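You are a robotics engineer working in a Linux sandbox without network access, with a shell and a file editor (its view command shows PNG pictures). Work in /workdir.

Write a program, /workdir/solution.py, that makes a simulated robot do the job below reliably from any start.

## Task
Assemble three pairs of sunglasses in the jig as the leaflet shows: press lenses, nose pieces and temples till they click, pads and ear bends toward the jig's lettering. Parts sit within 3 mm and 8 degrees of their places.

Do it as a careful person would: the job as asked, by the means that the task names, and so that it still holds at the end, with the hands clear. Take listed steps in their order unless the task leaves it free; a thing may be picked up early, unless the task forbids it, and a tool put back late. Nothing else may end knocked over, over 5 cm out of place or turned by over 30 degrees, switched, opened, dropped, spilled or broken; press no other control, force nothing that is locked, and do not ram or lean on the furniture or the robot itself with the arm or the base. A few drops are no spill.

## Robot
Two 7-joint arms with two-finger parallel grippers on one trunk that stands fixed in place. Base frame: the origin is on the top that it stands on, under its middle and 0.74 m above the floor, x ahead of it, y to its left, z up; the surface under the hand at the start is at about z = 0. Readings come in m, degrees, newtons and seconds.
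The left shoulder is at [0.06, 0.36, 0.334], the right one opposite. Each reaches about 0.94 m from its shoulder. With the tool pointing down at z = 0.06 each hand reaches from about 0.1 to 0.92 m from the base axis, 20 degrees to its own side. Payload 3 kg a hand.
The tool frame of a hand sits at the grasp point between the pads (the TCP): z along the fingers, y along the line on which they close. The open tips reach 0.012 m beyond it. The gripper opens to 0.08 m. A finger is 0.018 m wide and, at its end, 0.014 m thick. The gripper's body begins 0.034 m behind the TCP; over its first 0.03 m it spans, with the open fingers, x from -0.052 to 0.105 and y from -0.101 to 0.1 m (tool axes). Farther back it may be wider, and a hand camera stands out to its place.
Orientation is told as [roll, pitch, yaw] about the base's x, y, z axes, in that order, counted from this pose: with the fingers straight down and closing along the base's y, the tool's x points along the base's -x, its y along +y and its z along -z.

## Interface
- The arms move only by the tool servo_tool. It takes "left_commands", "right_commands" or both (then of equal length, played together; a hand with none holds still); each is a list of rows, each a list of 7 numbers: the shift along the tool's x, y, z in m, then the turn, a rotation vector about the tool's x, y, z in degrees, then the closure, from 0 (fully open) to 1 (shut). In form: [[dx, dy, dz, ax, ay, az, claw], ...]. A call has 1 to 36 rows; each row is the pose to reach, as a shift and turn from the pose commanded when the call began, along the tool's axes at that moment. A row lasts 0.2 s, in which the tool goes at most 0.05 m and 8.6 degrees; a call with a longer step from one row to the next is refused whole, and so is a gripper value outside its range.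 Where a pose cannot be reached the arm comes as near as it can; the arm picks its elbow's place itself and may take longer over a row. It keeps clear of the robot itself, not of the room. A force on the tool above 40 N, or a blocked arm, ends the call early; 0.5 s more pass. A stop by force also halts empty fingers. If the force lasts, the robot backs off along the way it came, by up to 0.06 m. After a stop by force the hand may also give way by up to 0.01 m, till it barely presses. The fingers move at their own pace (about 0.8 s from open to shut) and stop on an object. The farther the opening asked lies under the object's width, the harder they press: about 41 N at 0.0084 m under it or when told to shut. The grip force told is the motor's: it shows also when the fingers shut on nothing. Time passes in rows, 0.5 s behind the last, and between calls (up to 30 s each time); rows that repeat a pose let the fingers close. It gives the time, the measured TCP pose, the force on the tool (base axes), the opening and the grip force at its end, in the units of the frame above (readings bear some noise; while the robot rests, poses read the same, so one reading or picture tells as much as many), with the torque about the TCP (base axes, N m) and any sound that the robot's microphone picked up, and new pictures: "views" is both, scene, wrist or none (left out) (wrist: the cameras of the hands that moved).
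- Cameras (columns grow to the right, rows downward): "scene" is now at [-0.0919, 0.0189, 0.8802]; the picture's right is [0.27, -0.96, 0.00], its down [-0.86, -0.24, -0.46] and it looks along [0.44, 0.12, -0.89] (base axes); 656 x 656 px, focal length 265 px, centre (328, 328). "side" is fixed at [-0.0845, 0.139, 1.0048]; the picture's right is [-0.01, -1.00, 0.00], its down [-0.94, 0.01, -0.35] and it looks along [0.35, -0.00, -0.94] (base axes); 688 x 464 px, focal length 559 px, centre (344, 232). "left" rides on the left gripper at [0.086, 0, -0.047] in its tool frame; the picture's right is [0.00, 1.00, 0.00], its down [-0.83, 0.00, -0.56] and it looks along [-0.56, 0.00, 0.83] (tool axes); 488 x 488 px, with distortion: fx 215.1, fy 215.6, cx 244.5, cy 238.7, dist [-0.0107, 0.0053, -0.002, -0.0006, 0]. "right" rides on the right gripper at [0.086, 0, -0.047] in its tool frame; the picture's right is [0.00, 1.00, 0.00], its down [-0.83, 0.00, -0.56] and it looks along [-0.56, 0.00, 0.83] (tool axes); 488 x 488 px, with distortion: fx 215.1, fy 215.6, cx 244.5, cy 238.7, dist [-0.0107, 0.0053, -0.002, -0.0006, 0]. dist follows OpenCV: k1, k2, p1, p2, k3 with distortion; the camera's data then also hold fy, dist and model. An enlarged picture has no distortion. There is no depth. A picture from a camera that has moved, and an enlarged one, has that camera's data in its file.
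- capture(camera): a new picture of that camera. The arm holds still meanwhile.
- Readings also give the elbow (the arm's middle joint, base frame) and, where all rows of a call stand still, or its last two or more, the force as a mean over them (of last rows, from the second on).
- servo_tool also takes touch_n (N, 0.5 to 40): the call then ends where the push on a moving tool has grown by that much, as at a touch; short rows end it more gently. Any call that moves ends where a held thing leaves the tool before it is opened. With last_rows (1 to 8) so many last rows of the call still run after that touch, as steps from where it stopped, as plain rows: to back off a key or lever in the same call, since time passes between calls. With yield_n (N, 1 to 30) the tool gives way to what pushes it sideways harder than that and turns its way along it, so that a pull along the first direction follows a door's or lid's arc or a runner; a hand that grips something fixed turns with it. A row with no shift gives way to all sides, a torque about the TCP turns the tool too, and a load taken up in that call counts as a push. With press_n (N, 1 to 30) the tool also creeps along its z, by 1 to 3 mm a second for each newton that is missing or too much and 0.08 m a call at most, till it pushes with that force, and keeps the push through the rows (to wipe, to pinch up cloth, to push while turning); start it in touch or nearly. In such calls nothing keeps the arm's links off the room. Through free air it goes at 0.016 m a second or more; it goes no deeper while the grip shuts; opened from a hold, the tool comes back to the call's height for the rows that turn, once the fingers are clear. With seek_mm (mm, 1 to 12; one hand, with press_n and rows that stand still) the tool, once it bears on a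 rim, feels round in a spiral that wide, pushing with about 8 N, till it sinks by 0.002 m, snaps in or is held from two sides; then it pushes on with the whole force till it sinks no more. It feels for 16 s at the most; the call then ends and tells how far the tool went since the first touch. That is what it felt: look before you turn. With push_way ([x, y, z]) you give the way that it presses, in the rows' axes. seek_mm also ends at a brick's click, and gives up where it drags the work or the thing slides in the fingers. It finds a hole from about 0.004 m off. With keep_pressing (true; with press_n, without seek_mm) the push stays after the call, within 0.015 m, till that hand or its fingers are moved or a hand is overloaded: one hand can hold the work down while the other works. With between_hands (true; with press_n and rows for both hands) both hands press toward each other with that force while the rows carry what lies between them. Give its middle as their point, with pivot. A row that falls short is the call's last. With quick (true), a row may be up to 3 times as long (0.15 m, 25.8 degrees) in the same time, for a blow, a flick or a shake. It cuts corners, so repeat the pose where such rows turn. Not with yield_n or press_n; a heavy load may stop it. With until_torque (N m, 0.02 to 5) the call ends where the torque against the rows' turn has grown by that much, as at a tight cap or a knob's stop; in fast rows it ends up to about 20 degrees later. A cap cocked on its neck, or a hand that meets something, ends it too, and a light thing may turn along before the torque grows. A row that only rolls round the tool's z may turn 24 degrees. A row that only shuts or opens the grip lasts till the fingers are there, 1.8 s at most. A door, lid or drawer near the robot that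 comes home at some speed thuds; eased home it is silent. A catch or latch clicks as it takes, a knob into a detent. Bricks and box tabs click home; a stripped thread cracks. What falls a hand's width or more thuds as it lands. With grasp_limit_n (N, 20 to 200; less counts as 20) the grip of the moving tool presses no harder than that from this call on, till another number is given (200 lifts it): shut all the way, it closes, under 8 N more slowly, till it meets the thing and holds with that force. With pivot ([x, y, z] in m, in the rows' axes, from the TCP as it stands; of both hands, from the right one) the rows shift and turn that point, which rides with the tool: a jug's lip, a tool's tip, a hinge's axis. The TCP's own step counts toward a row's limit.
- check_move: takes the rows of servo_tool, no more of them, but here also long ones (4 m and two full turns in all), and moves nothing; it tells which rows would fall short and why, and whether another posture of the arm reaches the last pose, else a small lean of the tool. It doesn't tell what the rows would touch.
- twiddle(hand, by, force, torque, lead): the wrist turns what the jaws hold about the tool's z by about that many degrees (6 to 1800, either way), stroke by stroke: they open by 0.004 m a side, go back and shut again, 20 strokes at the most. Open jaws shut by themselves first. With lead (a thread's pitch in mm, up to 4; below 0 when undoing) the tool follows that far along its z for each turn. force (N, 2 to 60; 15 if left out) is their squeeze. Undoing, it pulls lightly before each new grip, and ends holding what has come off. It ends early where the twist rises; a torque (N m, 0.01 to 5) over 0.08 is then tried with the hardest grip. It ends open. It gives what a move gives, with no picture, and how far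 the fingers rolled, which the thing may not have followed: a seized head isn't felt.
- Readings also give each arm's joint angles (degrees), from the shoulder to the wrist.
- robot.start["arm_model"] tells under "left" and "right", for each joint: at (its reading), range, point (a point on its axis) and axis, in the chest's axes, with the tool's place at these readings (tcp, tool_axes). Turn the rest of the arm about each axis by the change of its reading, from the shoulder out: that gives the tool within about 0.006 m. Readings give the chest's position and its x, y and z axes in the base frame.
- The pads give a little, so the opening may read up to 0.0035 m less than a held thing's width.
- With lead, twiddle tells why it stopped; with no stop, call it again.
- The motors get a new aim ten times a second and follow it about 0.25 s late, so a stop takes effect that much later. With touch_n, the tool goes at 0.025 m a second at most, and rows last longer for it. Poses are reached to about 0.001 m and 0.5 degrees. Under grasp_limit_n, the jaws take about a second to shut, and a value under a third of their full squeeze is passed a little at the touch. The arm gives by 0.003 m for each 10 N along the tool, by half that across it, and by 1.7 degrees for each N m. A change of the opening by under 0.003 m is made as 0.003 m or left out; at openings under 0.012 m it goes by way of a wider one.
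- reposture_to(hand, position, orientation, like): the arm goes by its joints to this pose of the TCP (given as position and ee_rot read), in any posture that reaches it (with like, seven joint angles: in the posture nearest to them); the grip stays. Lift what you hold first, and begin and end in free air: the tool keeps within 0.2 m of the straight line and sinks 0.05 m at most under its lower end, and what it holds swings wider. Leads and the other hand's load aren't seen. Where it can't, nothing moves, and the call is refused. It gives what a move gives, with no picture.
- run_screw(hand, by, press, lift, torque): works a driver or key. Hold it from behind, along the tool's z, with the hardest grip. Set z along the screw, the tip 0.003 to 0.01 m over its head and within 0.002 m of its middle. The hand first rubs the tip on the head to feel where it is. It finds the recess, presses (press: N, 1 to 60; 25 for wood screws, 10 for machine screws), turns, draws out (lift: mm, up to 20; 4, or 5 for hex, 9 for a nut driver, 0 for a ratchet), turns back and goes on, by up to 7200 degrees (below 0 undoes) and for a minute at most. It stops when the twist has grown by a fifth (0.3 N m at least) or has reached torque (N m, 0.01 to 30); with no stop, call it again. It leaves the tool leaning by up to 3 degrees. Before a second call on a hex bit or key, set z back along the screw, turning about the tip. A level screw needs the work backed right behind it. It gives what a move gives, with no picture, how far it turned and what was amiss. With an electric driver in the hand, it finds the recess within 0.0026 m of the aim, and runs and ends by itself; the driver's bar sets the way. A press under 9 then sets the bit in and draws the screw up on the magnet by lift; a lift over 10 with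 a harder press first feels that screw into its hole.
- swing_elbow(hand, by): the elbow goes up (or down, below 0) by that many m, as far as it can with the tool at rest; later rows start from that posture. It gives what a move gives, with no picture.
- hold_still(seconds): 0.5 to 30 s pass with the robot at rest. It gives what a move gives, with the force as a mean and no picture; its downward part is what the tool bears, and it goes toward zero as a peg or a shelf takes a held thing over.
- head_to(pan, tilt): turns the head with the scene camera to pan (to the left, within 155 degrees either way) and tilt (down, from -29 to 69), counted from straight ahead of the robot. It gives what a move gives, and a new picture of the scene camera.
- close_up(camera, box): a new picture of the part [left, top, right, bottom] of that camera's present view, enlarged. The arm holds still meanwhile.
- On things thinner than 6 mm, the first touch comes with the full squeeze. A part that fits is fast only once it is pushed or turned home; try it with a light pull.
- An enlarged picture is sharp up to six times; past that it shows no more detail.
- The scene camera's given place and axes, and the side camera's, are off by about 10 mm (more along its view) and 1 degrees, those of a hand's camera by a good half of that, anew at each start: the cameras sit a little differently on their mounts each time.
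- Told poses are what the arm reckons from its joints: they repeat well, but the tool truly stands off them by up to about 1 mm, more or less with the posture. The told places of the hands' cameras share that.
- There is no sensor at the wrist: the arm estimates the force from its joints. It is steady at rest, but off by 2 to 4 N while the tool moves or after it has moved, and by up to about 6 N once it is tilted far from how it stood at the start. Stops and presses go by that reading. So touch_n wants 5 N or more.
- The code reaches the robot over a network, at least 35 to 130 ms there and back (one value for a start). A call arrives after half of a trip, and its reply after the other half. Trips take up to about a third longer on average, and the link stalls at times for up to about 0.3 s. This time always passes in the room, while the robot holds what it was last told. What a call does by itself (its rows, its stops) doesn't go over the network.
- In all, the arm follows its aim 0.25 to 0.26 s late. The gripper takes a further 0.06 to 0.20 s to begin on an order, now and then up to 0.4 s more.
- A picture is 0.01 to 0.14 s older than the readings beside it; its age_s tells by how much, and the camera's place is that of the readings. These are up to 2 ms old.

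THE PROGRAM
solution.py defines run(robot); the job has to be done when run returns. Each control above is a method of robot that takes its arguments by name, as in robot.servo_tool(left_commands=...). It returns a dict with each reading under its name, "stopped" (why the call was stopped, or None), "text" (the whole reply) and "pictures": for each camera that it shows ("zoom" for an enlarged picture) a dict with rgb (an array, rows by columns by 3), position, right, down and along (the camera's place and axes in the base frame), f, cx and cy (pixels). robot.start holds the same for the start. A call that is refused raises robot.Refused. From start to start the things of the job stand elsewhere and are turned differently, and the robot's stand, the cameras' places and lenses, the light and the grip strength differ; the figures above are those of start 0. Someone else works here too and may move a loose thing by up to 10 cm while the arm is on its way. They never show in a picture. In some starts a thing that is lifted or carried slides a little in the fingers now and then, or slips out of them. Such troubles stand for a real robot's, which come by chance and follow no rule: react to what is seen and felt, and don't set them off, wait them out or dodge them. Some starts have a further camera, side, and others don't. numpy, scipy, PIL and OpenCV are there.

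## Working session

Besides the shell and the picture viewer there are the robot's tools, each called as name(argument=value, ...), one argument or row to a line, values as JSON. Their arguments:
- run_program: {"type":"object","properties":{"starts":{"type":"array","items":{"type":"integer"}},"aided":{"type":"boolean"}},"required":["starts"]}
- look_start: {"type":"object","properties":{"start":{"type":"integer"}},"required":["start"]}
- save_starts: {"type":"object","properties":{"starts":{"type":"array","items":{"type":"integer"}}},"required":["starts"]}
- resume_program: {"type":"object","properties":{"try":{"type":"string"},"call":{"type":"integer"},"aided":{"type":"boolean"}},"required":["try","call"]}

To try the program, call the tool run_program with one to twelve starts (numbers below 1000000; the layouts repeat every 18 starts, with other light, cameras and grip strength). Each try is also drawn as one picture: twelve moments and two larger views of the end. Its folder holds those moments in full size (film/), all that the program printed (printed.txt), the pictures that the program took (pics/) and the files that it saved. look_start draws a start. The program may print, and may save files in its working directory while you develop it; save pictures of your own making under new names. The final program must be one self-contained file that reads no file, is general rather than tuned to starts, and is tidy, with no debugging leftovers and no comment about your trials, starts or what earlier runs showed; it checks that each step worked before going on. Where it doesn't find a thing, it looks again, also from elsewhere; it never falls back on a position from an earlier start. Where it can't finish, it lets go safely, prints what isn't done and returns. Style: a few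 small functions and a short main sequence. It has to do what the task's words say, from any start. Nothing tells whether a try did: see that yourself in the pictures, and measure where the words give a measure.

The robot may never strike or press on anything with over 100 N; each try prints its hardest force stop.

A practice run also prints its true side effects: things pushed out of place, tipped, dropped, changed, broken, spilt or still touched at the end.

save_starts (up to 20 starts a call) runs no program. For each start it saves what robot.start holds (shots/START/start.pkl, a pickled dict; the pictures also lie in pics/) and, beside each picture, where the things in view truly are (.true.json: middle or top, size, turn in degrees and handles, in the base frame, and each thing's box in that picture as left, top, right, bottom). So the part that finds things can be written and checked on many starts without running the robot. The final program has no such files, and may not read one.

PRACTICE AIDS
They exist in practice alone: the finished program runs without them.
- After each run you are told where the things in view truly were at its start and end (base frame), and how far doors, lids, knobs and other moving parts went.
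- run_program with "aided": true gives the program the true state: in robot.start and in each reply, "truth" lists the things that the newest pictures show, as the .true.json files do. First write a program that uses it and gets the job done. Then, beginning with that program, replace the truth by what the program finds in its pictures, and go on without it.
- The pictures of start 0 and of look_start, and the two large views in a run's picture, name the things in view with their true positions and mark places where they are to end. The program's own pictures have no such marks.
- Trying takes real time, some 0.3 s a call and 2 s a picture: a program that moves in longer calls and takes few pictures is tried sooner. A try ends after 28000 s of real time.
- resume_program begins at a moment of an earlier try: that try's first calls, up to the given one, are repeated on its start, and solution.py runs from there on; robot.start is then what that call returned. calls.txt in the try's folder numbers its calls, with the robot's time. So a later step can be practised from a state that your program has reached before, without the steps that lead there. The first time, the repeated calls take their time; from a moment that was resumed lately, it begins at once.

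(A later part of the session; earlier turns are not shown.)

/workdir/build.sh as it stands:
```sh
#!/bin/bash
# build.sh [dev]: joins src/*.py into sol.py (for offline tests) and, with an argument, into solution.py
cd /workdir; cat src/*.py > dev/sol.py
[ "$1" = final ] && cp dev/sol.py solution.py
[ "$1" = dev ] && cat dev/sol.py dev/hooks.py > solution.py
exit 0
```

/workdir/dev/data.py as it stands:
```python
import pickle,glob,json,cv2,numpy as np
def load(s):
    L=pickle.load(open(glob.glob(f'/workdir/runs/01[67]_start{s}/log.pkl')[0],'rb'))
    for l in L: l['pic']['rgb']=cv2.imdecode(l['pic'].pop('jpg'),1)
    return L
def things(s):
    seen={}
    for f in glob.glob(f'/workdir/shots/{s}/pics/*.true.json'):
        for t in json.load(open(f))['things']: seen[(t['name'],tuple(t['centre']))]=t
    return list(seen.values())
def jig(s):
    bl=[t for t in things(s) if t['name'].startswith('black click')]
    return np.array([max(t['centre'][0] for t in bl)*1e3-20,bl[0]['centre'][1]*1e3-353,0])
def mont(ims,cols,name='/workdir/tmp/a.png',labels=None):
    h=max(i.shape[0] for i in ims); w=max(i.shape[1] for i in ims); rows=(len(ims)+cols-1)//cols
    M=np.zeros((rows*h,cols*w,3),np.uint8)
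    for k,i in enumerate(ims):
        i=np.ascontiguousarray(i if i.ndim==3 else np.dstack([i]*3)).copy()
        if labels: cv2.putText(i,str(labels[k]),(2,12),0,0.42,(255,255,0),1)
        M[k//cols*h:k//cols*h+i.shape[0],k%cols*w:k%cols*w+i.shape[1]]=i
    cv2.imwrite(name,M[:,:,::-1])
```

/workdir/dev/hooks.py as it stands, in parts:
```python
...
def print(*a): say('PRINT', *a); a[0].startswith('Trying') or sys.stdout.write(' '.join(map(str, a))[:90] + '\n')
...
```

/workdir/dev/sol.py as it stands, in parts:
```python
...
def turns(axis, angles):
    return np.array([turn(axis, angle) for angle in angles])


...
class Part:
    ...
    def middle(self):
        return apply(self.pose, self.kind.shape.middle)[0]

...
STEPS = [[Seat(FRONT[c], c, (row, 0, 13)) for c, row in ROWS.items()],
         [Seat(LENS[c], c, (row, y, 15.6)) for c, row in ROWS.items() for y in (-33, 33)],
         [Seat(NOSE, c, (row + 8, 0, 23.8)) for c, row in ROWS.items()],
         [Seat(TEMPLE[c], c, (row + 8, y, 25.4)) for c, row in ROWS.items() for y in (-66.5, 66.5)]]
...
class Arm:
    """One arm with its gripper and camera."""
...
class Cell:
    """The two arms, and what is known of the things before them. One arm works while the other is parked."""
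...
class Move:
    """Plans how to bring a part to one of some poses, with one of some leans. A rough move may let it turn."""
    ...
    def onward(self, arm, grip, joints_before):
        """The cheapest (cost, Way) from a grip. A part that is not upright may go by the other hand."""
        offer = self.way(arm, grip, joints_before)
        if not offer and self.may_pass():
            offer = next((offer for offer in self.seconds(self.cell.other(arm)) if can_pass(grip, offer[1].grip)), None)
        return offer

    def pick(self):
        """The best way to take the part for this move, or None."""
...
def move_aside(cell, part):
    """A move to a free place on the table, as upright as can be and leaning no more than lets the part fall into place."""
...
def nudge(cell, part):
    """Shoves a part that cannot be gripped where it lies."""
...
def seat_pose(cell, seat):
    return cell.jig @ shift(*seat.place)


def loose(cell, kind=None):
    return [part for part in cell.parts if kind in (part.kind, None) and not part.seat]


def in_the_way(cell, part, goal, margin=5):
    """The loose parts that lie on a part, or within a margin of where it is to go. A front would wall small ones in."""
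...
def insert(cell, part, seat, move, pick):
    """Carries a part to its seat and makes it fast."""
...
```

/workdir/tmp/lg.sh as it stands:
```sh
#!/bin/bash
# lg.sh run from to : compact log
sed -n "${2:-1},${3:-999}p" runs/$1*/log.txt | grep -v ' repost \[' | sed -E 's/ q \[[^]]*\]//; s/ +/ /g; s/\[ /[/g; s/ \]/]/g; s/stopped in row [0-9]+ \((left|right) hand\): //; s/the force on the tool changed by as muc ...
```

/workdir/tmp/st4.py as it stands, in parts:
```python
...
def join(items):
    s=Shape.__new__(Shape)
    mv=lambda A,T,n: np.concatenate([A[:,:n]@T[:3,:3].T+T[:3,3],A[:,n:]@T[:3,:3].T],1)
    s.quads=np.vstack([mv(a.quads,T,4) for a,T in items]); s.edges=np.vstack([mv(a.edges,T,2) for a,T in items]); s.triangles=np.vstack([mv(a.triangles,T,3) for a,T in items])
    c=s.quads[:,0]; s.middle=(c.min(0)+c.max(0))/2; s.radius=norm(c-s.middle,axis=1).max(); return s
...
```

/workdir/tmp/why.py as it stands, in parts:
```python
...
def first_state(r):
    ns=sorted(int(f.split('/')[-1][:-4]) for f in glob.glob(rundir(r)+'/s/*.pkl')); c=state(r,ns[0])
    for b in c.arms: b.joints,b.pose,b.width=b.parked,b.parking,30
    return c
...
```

```bash
cd /workdir && cat src/70_cell.py dev/hooks.py dev/tools.py tmp/why.py
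```

```text
# ---------------------------------------------------------------- looking about

POLE = Shape(solid(lathe(-20, 0, [(75, 0), (75, 900)]))).cloud(15)
SPOTS = [(x, y, 14) for y in range(-375, 376, 150) for x in (-200, -50, 100)]
SPOTS += [(250, y, 14) for y in (375, 225, -225, -375)] + [(x, 510, 14) for x in (-200, -50, 100, 250)]
SPOTS += [(-330, y, 14) for y in range(-375, 511, 150)]


class Cell:
    """The two arms, and what is known of the things before them. One arm works while the other is parked."""

    def __init__(self, robot):
        self.arms = [Arm(robot, name) for name in ('left', 'right')]
        self.arm, self.jig, self.leaflet, self.heights = None, None, None, None
        self.fixtures, self.parts = np.zeros((0, 3)), []

    def room(self, arm, passed=None):
        """The room that an arm has, once the other one has made way if it can."""
        clouds, other = [part.cloud() for part in self.parts if part not in (passed, arm.held)], self.other(arm)
        body = other.body(other.parked if other is self.arm and other.held in (None, passed) else other.joints)
        return Room(arm, np.vstack([self.fixtures, POLE, *clouds, arm.foot, body]))

    def other(self, arm):
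        return self.arms[arm is self.arms[0]]

    def blockers(self, passed=None):
        """The tall things that may hide something, as (shape, pose) pairs."""
        temples = [(part.kind.shape, part.pose) for part in self.parts
                   if part.stands() and part not in (passed, self.arm.held)]
        return [(LEAFLET, self.jig @ self.leaflet), (HOLDERS, self.jig), *temples]

    def park(self, arm):
        travel(Stop(arm, arm.parking, arm.parking, arm.parked), self.room(arm))

    def go(self, stop):
        if self.arm and stop.arm is not self.arm:
            self.park(self.arm)
        self.arm = stop.arm
        travel(stop, self.room(stop.arm))

    def switch_cost(self, arm):
        return 0 if arm is self.arm else 1.5

    def viewpoint(self, point, radius, distance, slant=0, heading=None, unlike=(), arms=None, turning=150):
        """A stop from which a camera sees a ball: at about a slant and a heading, and unlike some pictures."""
        options, room = [], cache(self.room)
        for arm, yaw, pitch, aside in product(arms or self.arms, yaws(45), (-15, 0, 17, 34), (0, -17, -34)):
            attitude = yaw @ turn('y', pitch) @ DOWN
            camera = attitude @ arm.camera @ arm.mount
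            sight = (camera @ turn('x', -aside))[:3, 2]
            pose = frame(point - distance * sight - place(camera)) @ attitude
            if abs(aside) + np.degrees(np.arctan(radius / distance)) < 47:
                cost = sum(8 * np.exp(-(angle(sight, point - place(other.camera)) / 25) ** 2) for other in unlike)
                cost += abs(angle(-sight, UP) - slant) / 20 + norm(twist(inv(arm.pose) @ pose)[3:]) / turning
                cost += 0 if heading is None else angle(sight * (1, 1, 0), heading) / 30 - 4 * sight[2]
                options.append((cost + reach_estimate(arm, pose) + self.switch_cost(arm), (arm, pose)))

        def price(arm, pose):
            return room(arm).around_hand(pose[None], 30)[0] > 25 and room(arm).posture(pose, pose, arm.joints)

        if offer := cheapest(options, price):
            return offer[1]
        raise Mishap('no camera can be brought to a place')

    def look(self, point, radius, distance, passed=None, **wishes):
        """Brings a camera to a ball and takes a picture of it. A view that cannot be reached gives way to another."""
        try:
            self.go(self.viewpoint(point, radius, distance, **wishes))
        except Mishap:
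            self.go(self.viewpoint(point, radius, distance, **wishes))
        return self.arm.snap(point, radius, self.blockers(passed))

    def glance(self, point, radius, line):
        """A picture of a ball along a level line, taken by the idle arm while the working one stays."""
        arm = self.other(self.arm)
        heading = line * np.sign(line[:2] @ (point[:2] - arm.base))
        try:
            travel(self.viewpoint(point, radius, 340, 50, heading, arms=[arm]), self.room(arm))
            return arm.snap(point, radius, [*self.blockers(), self.arm.outline()])
        finally:
            self.park(arm)

    def set_jig(self, pose):
        self.jig, self.heights = pose, relief([(STATION, pose)])
        cloud = np.vstack([STATION.cloud(3), HOLDERS.cloud(3), SURROUNDINGS.cloud(15), apply(self.leaflet, LEAFLET.cloud(6))])
        self.fixtures = apply(pose, cloud[cloud[:, 2] > 1])

    def find_station(self):
        """Finds the jig with its trays, and the leaflet behind it, in views from high up."""
        pictures, found = [], []
        for y in (100, -100, 300, -300):
            point = np.array([430, y, 10])
            self.go(self.viewpoint(point, 500, 550))
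            pictures.append(self.arm.snap())
            for pose in matches(STATION, (0, 9), yaws(4), pictures[-1], point, 350, 4)[:3]:
                pose = fit(STATION, pose, pictures[-1:], (6, 6, 6, 1, 1, 2, 6), 2)
                found.append((support(STATION, pose, pictures[-1], 2), pose))
            mark, pose = max(found, key=first)
            if mark > .45 and y < 0:
                break
        if mark < .3:
            raise Mishap('the jig was not found')
        sheets = [fit(SHEET, pose @ shift(x, y), pictures, (8, 15, .1, .1, .1, 3, 0), 2, np.eye(4))
                  for x, y in product((145, 170), range(-140, 141, 35))]
        sheet = max(sheets, key=lambda sheet: sum(support(SHEET, sheet, picture, 2) for picture in pictures))
        self.leaflet = level(inv(pose) @ sheet, 0)
        self.set_jig(level(pose, 0))
        self.parts = [Part(TEMPLE['cream'], self.jig @ slot, 0) for slot in RACK]

    def calibrate(self, arm):
        """Finds how a hand's camera truly sits, from views of the jig and of the fingers."""
        pictures, views, greys = [], [], []
        while len(views) < 6 and len(pictures) < 9:
            pictures.append(self.look(place(self.jig), 175, 290, slant=30, unlike=pictures, arms=[arm]))
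            pose = fit(JIG, self.jig, pictures[-1:], (8, 8, 8, 1, 1, 1, 4), .8)
            pose = polish(JIG, pose, pictures[-1:], (10, 10, 10, 3, 3, 3, 0), .55)
            if support(JIG, pose, pictures[-1], .55) > .5:
                views.append((pictures[-1].camera, pose))
                greys.append(np.median(skin_colours(NESTS, pose, pictures[-1]), 0))
        if len(views) < 4:
            raise Mishap(f'the {arm.name} camera does not show the jig')
        mount, _ = solve_mount(self.jig, views, [])
        arm.jaws(30)
        picture, fingers = arm.snap(place(arm.pose), 30), Shape(*finger_solids(30))
        picture.camera, picture.blockers = inv(arm.pose) @ picture.camera, []
        pose = fit(fingers, picture.camera @ inv(picture.camera @ mount), [picture], (1, 1, 1, 1, 1, 1, 0), .2)
        pose = polish(fingers, pose, [picture], (5, 5, 5, 2, 2, 2, 0), .15)
        arm.mount, jig = solve_mount(self.jig, views, [(picture.camera, pose)])
        arm.grey = np.median(greys, 0)
        arm.jaws(80)
        self.set_jig(jig)

    def read_rack(self):
        """Tells which temples stand in the rack."""
        middle, pictures = apply(self.jig, HOLDERS.middle + (0, 10, 60))[0], []
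        for _ in range(2):
            pictures.append(self.look(middle, 150, 320, slant=45, unlike=pictures))
            pictures[-1].blockers = pictures[-1].blockers[:3]
        self.parts = [part for part in self.parts if part.seat or not part.stands()]
        for slot in RACK:
            pose = fit(TEMPLE['cream'].shape, self.jig @ slot, pictures, (.4, .4, .3, .7, .7, .7, 0), .6, np.eye(4))
            part = max((Part(kind, pose, merit(kind, pose, pictures)) for kind in TEMPLE.values()), key=lambda part: part.merit)
            if part.merit > part.kind.sure / 2:
                self.parts.append(part)

    def is_known(self, found, passed=None):
        return any(part.kind is found.kind and part is not passed and norm(part.middle() - found.middle()) < 10
                   for part in self.parts)

    def buries(self, part):
        """Tells whether a part would stick in the jig or in a tray."""
        return np.quantile(self.heights(part.cloud()), .1) < -2.5

    def inspect(self, part):
        """Measures a lying part from two sides. Tells whether it was there."""
        kind, middle, pictures = part.kind, part.middle(), []
        for _ in range(2):
            pictures.append(self.look(middle, kind.shape.radius + 22, 170 + kind.shape.radius, part,
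                                      slant=15, unlike=pictures, turning=40 if pictures else 150))
        if kind in LENS.values() and norm(middle - place(self.jig)) < 150:
            pictures += [silhouette(picture, kind.tint) for picture in pictures]
        found = sightings(kind, pictures, middle, 20, 1, [part.pose])
        found = [new for new in found if new.merit > kind.sure and not self.is_known(new, part) and not self.buries(new)]
        if found:
            gap = self.heights(found[0].cloud()).min()
            part.pose, part.merit = shift(z=-max(gap, -1.5) * (gap < 2.5)) @ found[0].pose, found[0].merit
        return bool(found)

    def missing(self):
        return [kind for kind in KINDS if sum(part.kind is kind for part in self.parts) < kind.count]

    def scan(self, spot):
        """Looks for the missing parts round a spot, and more closely at those that are unclear or tilted."""
        picture = self.look(spot, 165, 380)
        for kind in self.missing():
            doubted = []
            for part in sightings(kind, [picture], spot, 80, kind.count):
                fresh = all(norm(part.middle() - middle) > 15 for middle in doubted) and not self.is_known(part)
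                if fresh and part.merit > .6 * kind.sure and kind in self.missing():
                    doubted.append(part.middle())
                    if part.merit > 1.4 * kind.sure and abs(part.pose[2, 2]) > .95 or self.inspect(part):
                        self.parts.append(part)

    def search(self, near=None):
        """Looks over the table, from near a point on, until all parts are known."""
        if set(self.missing()) & set(TEMPLE.values()):
            self.read_rack()
        spots = apply(self.jig, SPOTS)
        for spot in spots if near is None else spots[np.argsort(norm(spots - near, axis=1))]:
            if self.missing() and spot[0] > 0:
                with suppress(Mishap):
                    self.scan(spot)

    def prepare(self):
        for arm in self.arms:
            arm.rise(450)
        for arm in self.arms:
            self.park(arm)
        self.find_station()
        for arm in sorted(self.arms, key=self.switch_cost):
            self.calibrate(arm)
        self.search()
        for part in self.parts:
            part.may_have_tumbled = False




# ================================================================ DEV HOOKS
import os, pickle, time, traceback, sys
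np.set_printoptions(suppress=True, linewidth=200, precision=1)
_G = dict(n=0, t=0, pic=0, truth=None, quiet=0, cell=None)
def say(*a):
    with open('log.txt', 'a') as f: f.write('%4d %5.0f %4.0f ' % (_G['n'], _G['t'], time.process_time()) + ' '.join(str(x) for x in a) + '\n')
def _show(T): return '%s%s' % (place(T).round(1), Rotation.from_matrix(T[:3, :3]).as_euler('xyz', degrees=True).round(1))
def _rel(T):
    c = _G['cell']; return _show(T if c is None or c.jig is None else inv(c.jig) @ T)
class _Proxy:
    def __init__(s, r): s.r, s.start, s.Refused = r, r.start, r.Refused
    def __getattr__(s, name):
        def call(**kw):
            try: r = getattr(s.r, name)(**kw)
            except s.r.Refused as e:
                _G['n'] += 1; say('   REFUSED', name, str(e)[:200], {k: np.round(v, 3) for k, v in kw.items() if k in ('position', 'like')}); raise
            _G['n'] += 1; _G['t'] = r.get('t', _G['t'])
            if r.get('truth') is not None: _G['truth'] = r['truth']
            if name != 'close_up':
                h = kw.get('hand') or ('left' if 'left_commands' in kw else 'right')
                extra = [l for l in r['text'].split('\n') if l and not l.startswith(('left_', 'right_', 't:', 'chest', 'head', 'truth', 'left joints', 'right joints', 'stopped in', 'stops so'))]
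                say('   .', name[:5], h[0], {k: v for k, v in kw.items() if k.endswith('_n') or k.endswith('_mm')} or '', np.array(r[h + '_position']) * 1e3, np.array(r[h + '_ee_rot']).round().astype(int),
                    'F', np.array(r[h + '_contact_force']).round().astype(int), 'w%.1f' % (r[h + '_gripper_width'] * 1e3), 'q%s' % np.array(r[h + '_joint angles']).round().astype(int) if name[0] == 'r' else '',
                    ' | '.join(extra)[:200], ('STOP ' + r['stopped'][-110:]) if r['stopped'] else '')
            return r
        return call
def _wrap(owner, name, after=None, before=None):
    f = getattr(owner, name) if owner else globals()[name]
    def g(*a, **k):
        if before: before(*a, **k)
        r = f(*a, **k)
        if after: after(r, *a, **k)
        return r
    setattr(owner, name, g) if owner else globals().__setitem__(name, g)
def _snapped(P, arm, *a, **k):
    _G['pic'] += 1; P.id = _G['pic']; os.makedirs('p', exist_ok=True)
    pickle.dump(dict(png=cv2.imencode('.jpg', P.image[:, :, ::-1], [1, 96])[1], camera=P.camera, focal=P.focal, centre=P.centre, grey=P.grey, tool=arm.pose, hand=arm.name,
                     blockers=[(s.triangles, T) for s, T in P.blockers], truth=_G['truth']), open('p/%d.pkl' % P.id, 'wb'))
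    say('   pic', P.id, arm.name[0])
def _name(shape):
    return next((k.name for k in KINDS if k.shape is shape), 'JIG' if shape is JIG else 'STATION' if shape is STATION else 'SHEET' if shape is SHEET else 'fingers')
def _fitted(T, shape, guess, pictures, *a, **k):
    with open('fits.pkl', 'ab') as f: pickle.dump((_name(shape), [p.id for p in pictures], guess, T, a), f)
    if not _G['quiet']: say('  fit', _name(shape), [p.id for p in pictures], _rel(T), 'd', twist(inv(guess) @ T), 'sup %.2f' % support(shape, T, pictures[0], .45))
def _true(part):
    key = part.kind.name.replace(' front', ' sunglass').replace(' temple', ' click')
    T = [t for t in _G['truth'] or [] if key in t['name']]
    if not T: return ''
    t = min(T, key=lambda t: norm(np.array(t['centre']) * 1e3 - part.middle()))
    return 'TRUE d%s tilt %s' % (part.middle() - np.array(t['centre']) * 1e3, t['tilt'])
def _hush(*a, **k): _G['quiet'] += 1
def _sighted(found, kind, pictures, *a, **k):
    _G['quiet'] -= 1
    with open('sight.pkl', 'ab') as f: pickle.dump((kind.name, [p.id for p in pictures], [(p.merit, p.pose) for p in found]), f)
    if found and (found[0].merit > .1 or len(pictures) > 1):
        say('  sight', kind.name, [p.id for p in pictures], ' '.join('%.2f' % p.merit for p in found), _rel(found[0].pose), _true(found[0]))
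def _planned(plan, cell, part, *a, **k):
    say(' plan', part.kind.name, plan and '%s cost %.1f open %d pick %s put %s' % (plan.source.arm.name, plan.grip.cost, plan.grip.opening, _rel(plan.source.pose @ DOWN), _rel(plan.target.pose @ DOWN)))
def _state(cell, seat):
    say('WORK', seat.kind.name, seat.colour, seat.place)
    os.makedirs('s', exist_ok=True)
    pickle.dump(dict(jig=cell.jig, leaflet=cell.leaflet, arm=cell.arm and cell.arm.name, arms=[(a.mount, a.grey, a.claw, a.aim, a.joints) for a in cell.arms], pic=_G['pic'], n=_G['n'],
                     parts=[(p.kind.name, p.pose, p.merit, p.seat and (p.seat.colour, p.seat.place), p.tries) for p in cell.parts], tumbled=[p.may_have_tumbled for p in cell.parts]), open('s/%d.pkl' % _G['n'], 'wb'))
_wrap(None, 'silhouette', lambda r, p, *a: setattr(r, 'id', p.id)); _wrap(Arm, 'snap', _snapped); _wrap(None, 'fit', _fitted); _wrap(None, 'sightings', _sighted, _hush); _wrap(None, 'plan_move', _planned); _wrap(None, 'work_on', None, _state)
_wrap(Cell, '__init__', lambda r, c, *a: _G.update(cell=c))
_wrap(Cell, 'calibrate', lambda r, c, arm: say('CALIB', arm.name, twist(arm.mount).round(2).tolist(), _show(c.jig), arm.grey))
_wrap(Cell, 'read_rack', lambda r, c: say('RACK', [(p.kind.name[:3], round(float(p.merit), 2)) for p in c.parts]))
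_wrap(Cell, 'search', lambda r, c, *a: say('SEARCHED missing', [k.name for k in c.missing()]))
_wrap(None, 'measure_hold', lambda r, arm, *a: say(' HOLD', arm.held.kind.name, twist(inv(_G['g0']) @ arm.grip.pose)), lambda arm, *a: _G.update(g0=arm.grip.pose))
_wrap(Arm, 'lower', lambda r, arm, goal: arm.held and say(' GAP', arm.held.kind.name, '%.1f' % (r - 2)))
_wrap(None, 'press_home', lambda r, c, part, *a: say(' PRESSED', part.kind.name, r))
_wrap(None, 'insert', lambda r, c, part, *a: say('DONE', part.kind.name, _rel(part.pose)))
_wrap(None, 'nudge', None, lambda c, part: say(' ASIDE', 'NUDGE'))
_wrap(None, 'set_aside', None, lambda c, part: say(' ASIDE', part.kind.name))
def print(*a): say('PRINT', *a); a[0].startswith('Trying') or sys.stdout.write(' '.join(map(str, a))[:90] + '\n')
def _modes(mode):
    """practice faults: flip = lenses put upside down, dropX = parts let fall while carried"""
    R = np.random.default_rng(_G['start']); all_steps = list(STEPS); dropped = Counter()
    if mode == 'flip':
        STEPS[:] = all_steps[:2]
        def spoil(cell, seats):
            for kind in LENS.values() if seats is all_steps[1] else []:
                try:
                    part = max(loose(cell, kind), key=lambda p: p.pose[2, 2]); say('WORK spoil', kind.name)
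                    measure(cell, part); set_aside(cell, part); measure(cell, part)
                    part.pose = shift(z=-1.2) @ part.pose @ kind.flips[1]; set_aside(cell, part); part.may_have_tumbled = True
                except Mishap as m: say('PRINT spoil', m); recover(cell, m)
        _wrap(None, 'do_step', None, spoil)
    if mode.startswith('drop'):
        k = 'FLNT'.index(mode[4]); STEPS[:] = [all_steps[i] for i in sorted({0, k})]
        def drop(cell, stop, goal, gap):
            arm = cell.arm; part = arm.held
            if gap < 8 and part.kind in [s.kind for s in all_steps[k]] and dropped[part.kind] < (3 if k == 2 else 1) and sum(dropped.values()) < 3:
                dropped[part.kind] += 1; blend = R.uniform(0, 1)
                joints = arm.joints + blend * (stop.joints - arm.joints); pose = arm.chain.forward(joints[None])[0][0]
                pose = shift(z=25) @ pose @ turn('y', R.uniform(-25, 25)); joints = arm.chain.solve(pose, joints[None])[0][0]
                cell.go(Stop(arm, pose, pose, joints)); say('PRINT DROP', part.kind.name)
                arm.robot.servo_tool(**{arm.name + '_commands': [[0] * 6 + [max(0, 1 - (arm.width + 25) / 80)]] * 3}); arm.play([arm.aim] * 6)
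        _wrap(None, 'set_on', None, drop)
def _which(robot):
    """the start's number, by its saved first picture"""
    best = (9, 0)
    for n in dict(l.split() for l in open('/workdir/tmp/modes.txt')):
        S = pickle.load(open(f'/workdir/shots/{n}/start.pkl', 'rb'))
        best = min(best, (sum(np.abs(np.subtract(S['pictures'][c]['position'], robot.start['pictures'][c]['position'])).sum() for c in ('left', 'right', 'scene')), int(n)))
    return best[1] if best[0] < .001 else 0
_run = run
def run(robot):
    proxy = _Proxy(robot); _G['start'] = _which(robot)
    _modes(dict(l.split() for l in open('/workdir/tmp/modes.txt')).get(str(_G['start']), ''))
    if os.path.exists('/workdir/tmp/resume.txt'):
        folder, n = open('/workdir/tmp/resume.txt').read().split()
        S = pickle.load(open(f'/workdir/runs/{folder}/s/{n}.pkl', 'rb')); first = pickle.load(open(f'/workdir/runs/{folder}/start.pkl', 'rb'))
        _G.update(n=S['n'], pic=S['pic']); proxy.start = first
        def prepare(c):
            c.leaflet = S['leaflet']; c.set_jig(S['jig']); c.arm = next((a for a in c.arms if a.name == S['arm']), None)
            for a, (a.mount, a.grey, a.claw, a.aim, _) in zip(c.arms, S['arms']): a.read(robot.start)
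            for name, pose, m, seat, tries in S['parts']:
                p = Part(next(k for k in KINDS if k.name == name), pose, m); p.tries = tries; p.may_have_tumbled = S.get('tumbled', [0] * 99)[len(c.parts)]; c.parts.append(p)
                p.seat = seat and next(s for step in STEPS for s in step if s.kind is p.kind and (s.colour, s.place[1]) == (seat[0], seat[1][1]))
        Cell.prepare = prepare
    else:
        pickle.dump(dict(robot.start), open('start.pkl', 'wb'))
    try: _run(proxy)
    except Exception:
        say(traceback.format_exc()); sys.stdout.write(traceback.format_exc()[-600:])
    say('END')
import sys; sys.path.insert(0,'/workdir/dev')
import pickle,time,glob,numpy as np,cv2
import sol; from sol import *
import data; from data import mont
np.set_printoptions(suppress=True,linewidth=170,precision=2)
def told(p): 
    u,_,vt=np.linalg.svd(np.array([p['right'],p['down'],p['along']]).T); return frame(np.array(p['position'])*1e3,u@vt)
def pic(l,e=np.eye(4)):
    p=l['pic']; return Picture(p['rgb'],told(p)@e,p['f'],np.array([p['cx'],p['cy']])-.5)
def draw(P,items,sc=1,count=1500):
    im=cv2.resize(P.image,None,fx=sc,fy=sc,interpolation=cv2.INTER_CUBIC if sc>=1 else cv2.INTER_AREA)
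    for it in items:
        shape,pose=it[:2]; col=it[2] if len(it)>2 else (0,255,255)
        pts,_=seen_outline(shape,pose,P,count); q=np.round((P.project(apply(pose,pts))+.5)*sc-.5).astype(int)
        im[q[:,1],q[:,0]]=col
    return im
def show(T): return '%s %s'%(place(T).round(1),Rotation.from_matrix(T[:3,:3]).as_euler('xyz',degrees=True).round(1))
def stations(s,D=None):
    M=pickle.load(open('/workdir/tmp/M.pkl','rb')); D=D or data.load(s); out=[]
    for dy in(-330,-110,110,330):
        ls=[l for l in D if l['tag']==f'tile{dy}']
        if ls:
            P=stitch([pic(l,M[s,ls[0]['hand']][0]) for l in ls]); P.tool=ls[0]['T']; out.append(P)
    return out
def ortho(P,x0,x1,y0,y1,z,res,o=(0,0),step=20):
    gx=np.arange(x1,x0,-res)-res/2; gy=np.arange(y1,y0,-res)-res/2
    X=np.stack([*np.meshgrid(gx+o[0],gy+o[1],indexing='ij'),np.full((len(gx),len(gy)),z)],-1)
    im=cv2.remap(P.image,P.project(X).astype(np.float32),None,cv2.INTER_LINEAR); ov=im.copy()
    if not step: return im
    for x in range(int(np.ceil(x0/step))*step,int(x1)+1,step): t=int((x1-x)/res); cv2.line(ov,(0,t),(9999,t),(0,255,255)); cv2.putText(im,str(x),(0,t-1),0,.35,(255,255,255))
    for y in range(int(np.ceil(y0/step))*step,int(y1)+1,step): t=int((y1-y)/res); cv2.line(ov,(t,0),(t,9999),(0,255,255)); cv2.putText(im,str(y),(t+1,10),0,.35,(255,255,255))
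    return cv2.addWeighted(im,.8,ov,.2,0)
def stitch(tiles):
    """One picture from enlarged parts of the same view."""
    focal = tiles[0].focal
    boxes = [(-.5 - tile.centre, np.array(tile.image.shape[1::-1]) - .5 - tile.centre) for tile in tiles]
    corners = np.array([np.array(pair) * focal / tile.focal for pair, tile in zip(boxes, tiles)])
    centre, size = -corners[:, 0].min(0) - .5, np.ptp(corners, axis=(0, 1)).round().astype(int)
    image = np.zeros((size[1], size[0], 3), np.uint8)
    for tile in tiles:
        scale = focal / tile.focal
        mapping = np.c_[np.eye(2) * scale, centre - tile.centre * scale]
        cv2.warpAffine(tile.image, mapping, tuple(size), image, borderMode=cv2.BORDER_TRANSPARENT)
    return Picture(image, tiles[0].camera, focal, centre, tiles[0].grey, tiles[0].blockers)



# ---- replay of logged runs
class _Rob:
    def __init__(s,start): s.start=start
def rundir(r): return glob.glob(f'/workdir/runs/{r}*')[0] if '/' not in r else r
def state(r,n=None):
    d=rundir(r); ns=sorted(int(f.split('/')[-1][:-4]) for f in glob.glob(d+'/s/*.pkl')); n=max(k for k in ns if n is None or k<=n)
    S=pickle.load(open(f'{d}/s/{n}.pkl','rb')); c=Cell(_Rob(pickle.load(open(d+'/start.pkl','rb')))); c.leaflet=S.get('leaflet',shift(160)); c.set_jig(S['jig'])
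    c.arm=next((a for a in c.arms if a.name==S['arm']),None)
    for a,(a.mount,a.grey,a.claw,a.aim,a.joints) in zip(c.arms,S['arms']): a.pose=a.aim
    for name,pose,m,seat,tries in S['parts']:
        p=Part(KIND[name],pose,m); p.tries=tries; c.parts.append(p)
        p.seat=seat and next(s for step in STEPS for s in step if s.kind is p.kind and (s.colour,s.place[1])==(seat[0],seat[1][1]))
    return c
KIND={k.name:k for k in KINDS}
def lpic(r,i):
    D=pickle.load(open(f'{rundir(r)}/p/{i}.pkl','rb')); bl=[]
    for t,T in D['blockers']: s=Shape.__new__(Shape); s.triangles=t; bl.append((s,T))
    P=Picture(np.ascontiguousarray(cv2.imdecode(D['png'],1)[:,:,::-1]),D['camera'],D['focal'],D['centre'],D['grey'],bl); P.tool=D['tool']; P.hand=D['hand']; P.truth=D['truth']; P.id=i; return P
def stream(f):
    out=[]
    try:
        with open(f,'rb') as h:
            while True: out.append(pickle.load(h))
    except (EOFError,FileNotFoundError): return out
def annotated(r,i,sc=1):
    P=lpic(r,i); d=rundir(r); items=[]
    for name,ids,g,T,a in stream(d+'/fits.pkl'):
        if i in ids and (name in KIND or name=='JIG'): items.append((KIND[name].shape if name in KIND else JIG,T))
    S=[(KIND[name].shape,f[0][1]) for name,ids,f in stream(d+'/sight.pkl') if i in ids and f and f[0][0]>.1]
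    if any(i in ids for _,ids,_ in stream(d+'/sight.pkl')): items=S
    return draw(P,items,sc,300)
import sys; sys.path.insert(0,'/workdir/dev')
from tools import *
def why(room,pose,hand,load,jb):
    points = room.points[norm(room.points[:, :2] - place(pose)[:2], axis=1) < 240]
    sn = clearance(pose[None], hand, points, 4)[0]
    if sn<.2: return 'snug%.1f'%sn
    line = frame(np.outer(np.arange(8, 210, 8), UP)) @ pose
    overhead = points[points[:, 2] > max(35, place(pose)[2] - 20)]
    r = np.minimum(clearance(line, hand, points), clearance(line@load[1], load[0], overhead))
    free = (np.minimum.accumulate(r) > .2) & (np.minimum(r, clearance(line@load[1], load[0], points)) > 5)
    h = np.nonzero(free[4:])[0] + 4
    if not len(h): return 'line'
    ch=room.arm.chain; hover=line[h[0]]
    high=ch.postures(hover)
    if not len(high): return 'noIK'
    low,us=ch.solve(pose,high)
    if not us.any(): return 'noIKlow'
    rm=room.around_arm(np.vstack([high,low])).reshape(2,-1).min(0)
    o=room.posture(pose,hover,jb)
    if o: return 'OK%.1f'%o[0]
    return 'post '+' '.join('r%d/j%d/q%d'%(a,b,c) for a,b,c,u in zip(rm,np.abs(high-low).max(1),low[:,2],us) if u)
def table(c,part,pose=None,rough=False,arms=None,only=None):
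    pose=part.pose if pose is None else pose; k=part.kind
    for a in arms or c.arms:
        room=c.room(a,part); C=Counter(); ex={}
        for i,(tw,g) in enumerate([*product(k.twins,k.grips),*product([np.eye(4)],part.rough_grips() if rough else [])]):
            T=pose@tw@g.pose
            if T[2,2]<-.55 and abs(T[2,1])<.6:
                w=why(room,T,hand_boxes(g.width,g.opening),(k.box,inv(g.pose)),a.joints); key=w[:4].rstrip('0123456789.-'); C[key]+=1; ex.setdefault(key,[]).append((w,int(angle(-T[:3,2],UP)),round(float(g.cost),1)))
        print(a.name,dict(C)); 
        for key in ex:
            if key in('OK','post'): print('   ',ex[key][:6])
            if key=='snug': print('   best snug',max(ex[key],key=lambda e:float(e[0][4:])))
def first_state(r):
    ns=sorted(int(f.split('/')[-1][:-4]) for f in glob.glob(rundir(r)+'/s/*.pkl')); c=state(r,ns[0])
    for b in c.arms: b.joints,b.pose,b.width=b.parked,b.parking,30
    return c
def near(c,x,y): return min(c.parts,key=lambda p:norm(place(inv(c.jig)@p.pose)[:2]-(x,y)))
if __name__=='__main__':
    r,x,y=sys.argv[1],float(sys.argv[2]),float(sys.argv[3]); c=first_state(r); p=near(c,x,y)
    print(p.kind.name,show(p.pose),'%.2f'%p.merit); table(c,p,rough=len(sys.argv)>4)
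```

```bash
cd /workdir && ls runs | tr '\n' ' ' ; cat tmp/n1.py; cat dev/sum.sh dev/lg.sh dev/ed.py; cat tmp/modes.txt; ls tmp/resume.txt; ls shots
```

```text
002_start0 003_start2 004_start2 005_start0 005_start14 005_start3 006_start7 007_start7 008_start7 009_start7 010_start7 011_start7 012_start7 013_start7 014_start7 015_start10 015_start8 016_start0 016_start1 016_start2 016_start3 016_start4 016_start5 016_start6 016_start7 016_start8 017_start10 017_start11 017_start12 017_start13 017_start14 017_start15 017_start16 017_start17 017_start9 018_start7 019_start7 020_start3 020_start7 021_start8 022_start18 022_start19 022_start20 022_start23 022_start24 022_start26 022_start27 022_start29 022_start31 022_start33 022_start34 022_start35 023_start18 023_start20 023_start21 023_start22 023_start23 023_start28 024_start18 024_start19 024_start20 024_start21 024_start22 024_start23 024_start24 024_start25 024_start28 024_start29 024_start34 024_start35 025_start12 025_start14 025_start23 025_start24 025_start25 025_start26 025_start27 025_start29 025_start31 025_start33 025_start34 025_start35 026_start26 027_start26 028_start14 030_start36 030_start37 030_start38 030_start39 030_start40 030_start41 030_start42 030_start43 030_start44 030_start45 030_start47 030_start52 031_start39 032_start0 import sys; sys.path.insert(0,'/workdir/dev')
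from tools import *
class Stop_(Exception): pass
def go(c,stop): raise Stop_(stop)
Cell.go=go; Arm.jaws=lambda *a,**k:None
_ch=sol.cheapest
def ch(options,price,enough=4):
    r=_ch(options,price,enough); ch.last=r; return r
sol.cheapest=ch
for r,name,x,y in (('025_start23','green lens',-77,-259),('025_start34','blue lens',10,-222),('025_start29','blue lens',-11,-240),('025_start25','black front',-172,258)):
    c=state(r,345 if '29' in r else 196 if 'front' in name else None); p=min(loose(c,KIND[name]),key=lambda p:norm(place(inv(c.jig)@p.pose)[:2]-(x,y)))
    for f in (set_aside,nudge):
        t=time.time()
        try: f(c,p)
        except Stop_ as e:
            s=e.args[0]; res=ch.last
            print(r,f.__name__,'%.1fs'%(time.time()-t),s.arm.name,show(inv(c.jig)@s.pose@DOWN),'cost %.1f'%res[0],res[1][1] if len(res[1])==2 else 'grip')
        except Mishap as e: print(r,f.__name__,e,'%.1fs'%(time.time()-t))
#!/bin/bash
# sum.sh RUN [FROM [TO]]: one-line-per-job summary
awk -v a=${2:-0} -v b=${3:-99999} '$1+0>=a && $1+0<=b' /workdir/runs/$1/log.txt | python3 -c "
import sys,re
o=''
for l in sys.stdin:
    w=l.split(None,3)
    if len(w)<4: continue
    t=w[3].strip()
    if t.startswith('WORK'): o+='\n%s %s:'%(w[0],' '.join(t.split()[1:3]))
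    elif t.startswith('plan'):
        m=re.search(r'(left|right) cost (\S+)',t); o+=' '+(m[1][0].upper()+m[2] if m else 'noplan')
    elif t.startswith('ASIDE'): o+=' aside(%s)'%t[6:]
    elif t.startswith('GAP'): o+=' g'+t.split()[-1]
    elif t.startswith('PRESSED'): o+=' P'+t.split()[-1][0]
    elif t.startswith('DONE'): o+=' ok'
    elif t.startswith('PRINT'): o+=' [%s]'%t[6:].replace('Trying again: ','')[:55]
    elif t.startswith('SEARCHED'): o+=' S'+t[17:]
    elif t.startswith('REFUSED'): o+=' REF'
    elif 'STOP' in t and ('40 N' in t or 'block' in t or 'force' in t and 'touch' not in t): o+=' !%s'%w[0]
    elif t.startswith('Traceback'): o+=' CRASH'
import os
L=o.split('\n')
if not os.environ.get('ALL'): L=[l for l in L if not re.fullmatch(r'\d+ [a-z ]+: [LR][\d.]+ g-?[\d.]+( PT)? ok',l)]
print('\n'.join(L))"
#!/bin/bash
# lg.sh RUN FROM TO [all]: the log between two call numbers
awk -v a=$2 -v b=$3 '$1+0>=a && $1+0<=b' /workdir/runs/$1/log.txt | if [ -n "$4" ]; then cat; else grep -v '   \. \|   pic'; fi | cut -c1-5,16-${W:-170} | sed 's/  */ /g'
def sub(f,a,b,n=1):
    import glob
    f=glob.glob(f'/workdir/src/{f}*')[0] if '/' not in f else f
    s=open(f).read(); assert a in s,(f,a); open(f,'w').write(s.replace(a,b,n))
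def between(f,a,b,new):
    import glob
    f=glob.glob(f'/workdir/src/{f}*')[0] if '/' not in f else f
    s=open(f).read(); i=s.index(a); j=s.index(b,i+1) if b else len(s); open(f,'w').write(s[:i]+new+s[j:])
36 flip
38 flip
42 flip
37 dropT
39 dropT
40 dropL
44 dropN
45 dropF
0
1
10
11
12
13
14
15
16
17
2
3
36
37
38
39
4
40
42
44
45
5
6
7
8
9ls: cannot access 'tmp/resume.txt': No such file or directory
```

```bash
cd /workdir && cat > tmp/allplans.py <<'EOF'
import sys; sys.path.insert(0,'/workdir/dev'); sys.path.insert(0,'/workdir/tmp')
from tools import *
from why import first_state
R={}
for d in sorted(glob.glob('runs/02[45]_*')+glob.glob('runs/030_*')):
    if glob.glob(d+'/s/*.pkl'): R[int(d.split('start')[1])%18]=d.split('/')[1]
class Stop_(Exception): pass
def go(c,stop): raise Stop_(stop)
Cell.go=go; Arm.jaws=lambda *a,**k:None
for L in map(int,sys.argv[1:]):
    if L not in R: print(L,'none'); continue
    c=first_state(R[L]); out=[]; T0=time.time(); worst=0
    for p in c.parts: p.may_have_tumbled=False
    for seats in STEPS:
        for seat in seats:
            if not loose(c,seat.kind): out.append('missing '+seat.kind.name); continue
            goal=seat_pose(c,seat); p=min(loose(c,seat.kind),key=lambda p:len(in_the_way(c,p,goal)))
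            h=in_the_way(c,p,goal)
            t=time.time(); m=Move(c,p,goal[None],turns('x',p.kind.leans)); k=m.pick(); dt=time.time()-t; worst=max(worst,dt)
            note=''
            if h: note+=' hindered by '+','.join(x.kind.name for x in h)
            if k:
                c.arm=k.stop.arm
                if k.grip.cost>2.6: note+=' gripcost %.1f'%k.grip.cost
                o=m.onward(k.stop.arm,k.grip,k.stop.joints)
                if o[1].stop.arm is not k.stop.arm: note+=' RELAY'
            else:
                t=time.time(); k=move_aside(c,p).pick(); note+=' NOPLAN aside=%s(%.1fs)'%(k and k.stop.arm.name,time.time()-t)
                if not k:
                    t=time.time()
                    try: nudge(c,p)
                    except Stop_ as e: note+=' nudge ok(%.1fs)'%(time.time()-t)
                    except Mishap as e: note+=' NONUDGE(%.1fs)'%(time.time()-t)
            if note: out.append('%s@%s%s %.1fs'%(p.kind.name,p.middle().round(),note,dt))
            p.pose,p.seat=goal,seat
    print(L,R[L],'total %.0fs worst %.1f'%(time.time()-T0,worst)); [print('    ',o) for o in out]; sys.stdout.flush()
EOF
./build.sh; export OMP_NUM_THREADS=1; (python tmp/allplans.py 0 1 2 3 4 5 6 7 8 > tmp/ap1.txt 2>&1 &); python tmp/allplans.py 9 10 11 12 13 14 15 16 17 > tmp/ap2.txt 2>&1; sleep 20; cat tmp/ap1.txt tmp/ap2.txt
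```

```text
Still running in the background as job /tmp/bash_jobs.1000/069e8734d7bd (pid 9757).
```

```bash
cd /workdir && cat tmp/ap1.txt tmp/ap2.txt
```

```text
0 030_start36 total 95s worst 0.6
     nose piece@[512. -16.   6.] NOPLAN aside=left(3.3s) 0.6s
     nose piece@[190.  90.   3.] NOPLAN aside=left(2.4s) 0.5s
     red temple@[265. 372.  78.] NOPLAN aside=None(1.6s) nudge ok(80.3s) 0.6s
1 030_start37 total 186s worst 2.8
     cream front@[227. 375.   9.] NOPLAN aside=None(3.1s) nudge ok(68.9s) 2.3s
     red front@[205. 120.   7.] hindered by black front 1.1s
     green lens@[ 302. -145.   16.] NOPLAN aside=right(1.7s) 2.8s
     nose piece@[ 198. -210.   -2.] NOPLAN aside=None(6.3s) nudge ok(5.0s) 0.3s
     red temple@[266. 372.  78.] NOPLAN aside=None(1.8s) nudge ok(85.7s) 0.8s
2 030_start38 total 59s worst 0.6
     cream front@[435. 148.  24.] hindered by nose piece 0.3s
     black front@[552. 308.   6.] hindered by nose piece 0.3s
     nose piece@[ 299. -168.   14.] NOPLAN aside=right(2.7s) 0.5s
     nose piece@[ 467. -141.   11.] NOPLAN aside=None(10.7s) nudge ok(38.4s) 0.6s
3 030_start39 total 7s worst 0.6
     cream front@[178. 205.   7.] hindered by red front gripcost 3.5 0.3s
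4 030_start40 total 136s worst 0.7
     cream front@[446. -28.  18.] hindered by red front 0.3s
     red front@[248. 101.  15.] hindered by nose piece 0.3s
     black front@[189. 215.   5.] hindered by nose piece 0.4s
     brown lens@[ 440. -140.   20.] hindered by nose piece 0.6s
     nose piece@[401.  50.  10.] NOPLAN aside=None(10.6s) NONUDGE(62.5s) 0.7s
     red temple@[265. 372.  79.] NOPLAN aside=None(1.7s) nudge ok(53.3s) 0.7s
5 030_start41 total 24s worst 0.9
     cream front@[365. 161.  24.] hindered by red front 0.5s
     green lens@[ 238. -339.   17.] NOPLAN aside=None(1.6s) nudge ok(10.7s) 0.7s
     nose piece@[ 442. -210.    7.] NOPLAN aside=right(2.8s) 0.6s
6 030_start42 total 19s worst 2.4
     green lens@[245. -53.  20.] gripcost 3.2 2.4s
     nose piece@[183. 142.   7.] NOPLAN aside=right(2.5s) 0.0s
     nose piece@[357.  82.  12.] NOPLAN aside=right(2.7s) 0.7s
9 030_start45 total 22s worst 0.6
     cream front@[341.  13.  23.] hindered by nose piece 0.3s
     green lens@[ 241. -329.   21.] NOPLAN aside=None(1.2s) nudge ok(11.0s) 0.4s
     nose piece@[ 437. -215.    3.] NOPLAN aside=left(3.1s) 0.6s
10 024_start28 total 32s worst 5.8
     cream front@[250. 437.  24.] hindered by red front gripcost 4.0 4.7s
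     red front@[256. 236.  23.] gripcost 3.5 0.4s
     black front@[126. 636.   5.] hindered by nose piece gripcost 3.8 0.4s
     blue lens@[314.  37.  23.] gripcost 4.8 5.8s
     green lens@[245. 117.  18.] hindered by nose piece 0.3s
     nose piece@[ 323. -109.    2.] NOPLAN aside=right(2.9s) 0.3s
     nose piece@[396. 242.   8.] NOPLAN aside=None(10.2s) NONUDGE(0.2s) 0.6s
11 030_start47 total 151s worst 0.6
     cream front@[246. 176.  12.] hindered by red front 0.3s
     red front@[216.  16.  14.] hindered by nose piece 0.3s
     black front@[432.  78.  12.] hindered by nose piece 0.3s
     blue lens@[ 353. -271.   25.] NOPLAN aside=None(0.4s) nudge ok(1.1s) 0.0s
     nose piece@[ 285. -425.    6.] NOPLAN aside=right(2.9s) 0.3s
     nose piece@[ 165. -286.    5.] NOPLAN aside=None(6.4s) NONUDGE(134.1s) 0.3s
12 025_start12 total 22s worst 0.7
     black front@[257.  54.  15.] hindered by nose piece 0.4s
     green lens@[ 294. -239.   18.] hindered by nose piece 0.3s
     nose piece@[ 444. -113.    6.] NOPLAN aside=None(11.6s) NONUDGE(0.2s) 0.7s
     nose piece@[ 616. -294.    4.] NOPLAN aside=right(3.1s) 0.3s
     missing black temple
13 025_start31 total 279s worst 0.6
     cream front@[362. 198.  23.] hindered by red front,nose piece 0.3s
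     blue lens@[368.  54.  22.] hindered by nose piece 0.3s
     nose piece@[540.   2.   9.] NOPLAN aside=None(5.2s) NONUDGE(160.5s) 0.0s
     nose piece@[272. 167.   6.] NOPLAN aside=None(10.1s) nudge ok(96.5s) 0.6s
```

```bash
cd /workdir && sleep 120; cat tmp/ap1.txt | sed -n '/^7/,$p'; cat tmp/ap2.txt | sed -n '/^14/,$p'; diff <(cat tmp/src_030/50_arm.py tmp/src_030/60_plan.py) <(cat src/50_arm.py src/60_plan.py); ALL=1 dev/sum.sh 030_start43 | tail -12
```

```text
7 030_start43 total 81s worst 0.9
     black front@[193. 279.   6.] gripcost 4.0 0.9s
     red temple@[265. 373.  78.] NOPLAN aside=None(2.0s) nudge ok(70.9s) 0.6s
8 030_start44 total 19s worst 1.0
     black front@[461. 120.  21.] hindered by nose piece gripcost 2.8 1.0s
     green lens@[ 291. -311.   18.] hindered by nose piece 0.3s
     nose piece@[ 499. -211.    2.] NOPLAN aside=right(2.8s) 0.5s
     nose piece@[ 433. -103.   19.] NOPLAN aside=right(9.1s) 0.5s
74,77c74,80
<         """Points from the elbow to the wrist, for rows of joint angles."""
<         tools, points, _ = self.forward(joints)
<         return np.stack([points[:, 2], *np.linspace(points[:, 3], points[:, 4], 5), points[:, 6] - 107 * tools[:, :3, 2],
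<                          points[:, 6]], 1)
---
>         """The middles of balls that fill the arm from the shoulder to the wrist, for rows of joint angles."""
>         tools, points, ways = (np.swapaxes(array, 0, 1) for array in self.forward(joints))
>         shoulder = [points[1] + side * ways[1] for side in (-70, 0, 70)]
>         elbow = [points[2], points[3] - 55 * ways[3], points[3] + 55 * ways[3]]
>         forearm = np.linspace(points[3], points[4], 5)
>         wrist = [*forearm[3:] - 72 * ways[5], points[6] - 107 * tools[:3, :, 2].T, points[6]]
>         return np.stack([*shoulder, *np.linspace(points[1], points[2], 4)[1:-1], *elbow, *forearm, *wrist], 1)
91c94,98
< HAND = Shape(*[box(*corners.T.ravel()) for corners in hand_boxes(0, 80)]).cloud(15)
---
> @cache
> def hand_cloud(narrow, wide, step):
>     return Shape(*[box(*corners.T.ravel()) for corners in hand_boxes(narrow, wide)]).cloud(step)
> 
> 
107c114
<         self.held, self.grip, self.origin, self.failures = None, None, None, []
---
>         self.held, self.grip, self.failures = None, None, []
111c118
<         self.foot = Shape(solid(lathe(*self.base, [(90, 0), (90, 420)]))).cloud(15)
---
>         self.foot = Shape(solid(lathe(*self.base, [(102, 0), (102, 420)], 40))).cloud(15)
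131,132c138
<         bones = np.vstack([np.linspace(self.chain.points[0], bones[0], 5), bones])
<         return np.vstack([self.foot, *bones[:, None] + BALL, apply(tool, HAND)])
---
>         return np.vstack([self.foot, *bones[:, None] + BALL, apply(tool, hand_cloud(0, 80, 15))])
255c261
<         self.tall = KDTree(obstacles[(obstacles[:, 2] > 23) & (norm(obstacles[:, :2] - arm.base, axis=1) > 95)])
---
>         self.tall = KDTree(obstacles[(obstacles[:, 2] > 23) & (norm(obstacles[:, :2] - arm.base, axis=1) > 105)])
259c265
<         bones = self.arm.chain.bones(joints)
---
>         bones = self.arm.chain.bones(joints)[:, 5:]
323c329
<     return np.where((lean < 82) & (lowest(poses, PALM) > 0), lean / 25 + awkward + 3 * failures, np.inf)
---
>     return np.where((lean < 82) & (lowest(poses, PALM) > 0) & (failures < 2), lean / 25 + awkward + 3 * failures, np.inf)
507 brown lens: L0.0 g3.5 PT ok
542 green lens: L0.0 g4.3 PT ok
575 green lens: L0.0 g3.4 PT ok
609 nose piece: REF L0.0 REF g0.9 PT ok
647 nose piece: R0.0 g1.2 PT ok
687 nose piece: L0.0 g1.3 PT ok
723 cream temple: L0.2 g0.6 ok
749 cream temple: L0.2 g0.8 ok
774 red temple: R0.2 REF g1.1 ok
803 red temple: R0.2 g0.6 ok
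830 black temple: R0.2 g1.4 ok
858 black temple: R0.2 g0.7 ok [All three pairs are assembled.]
```

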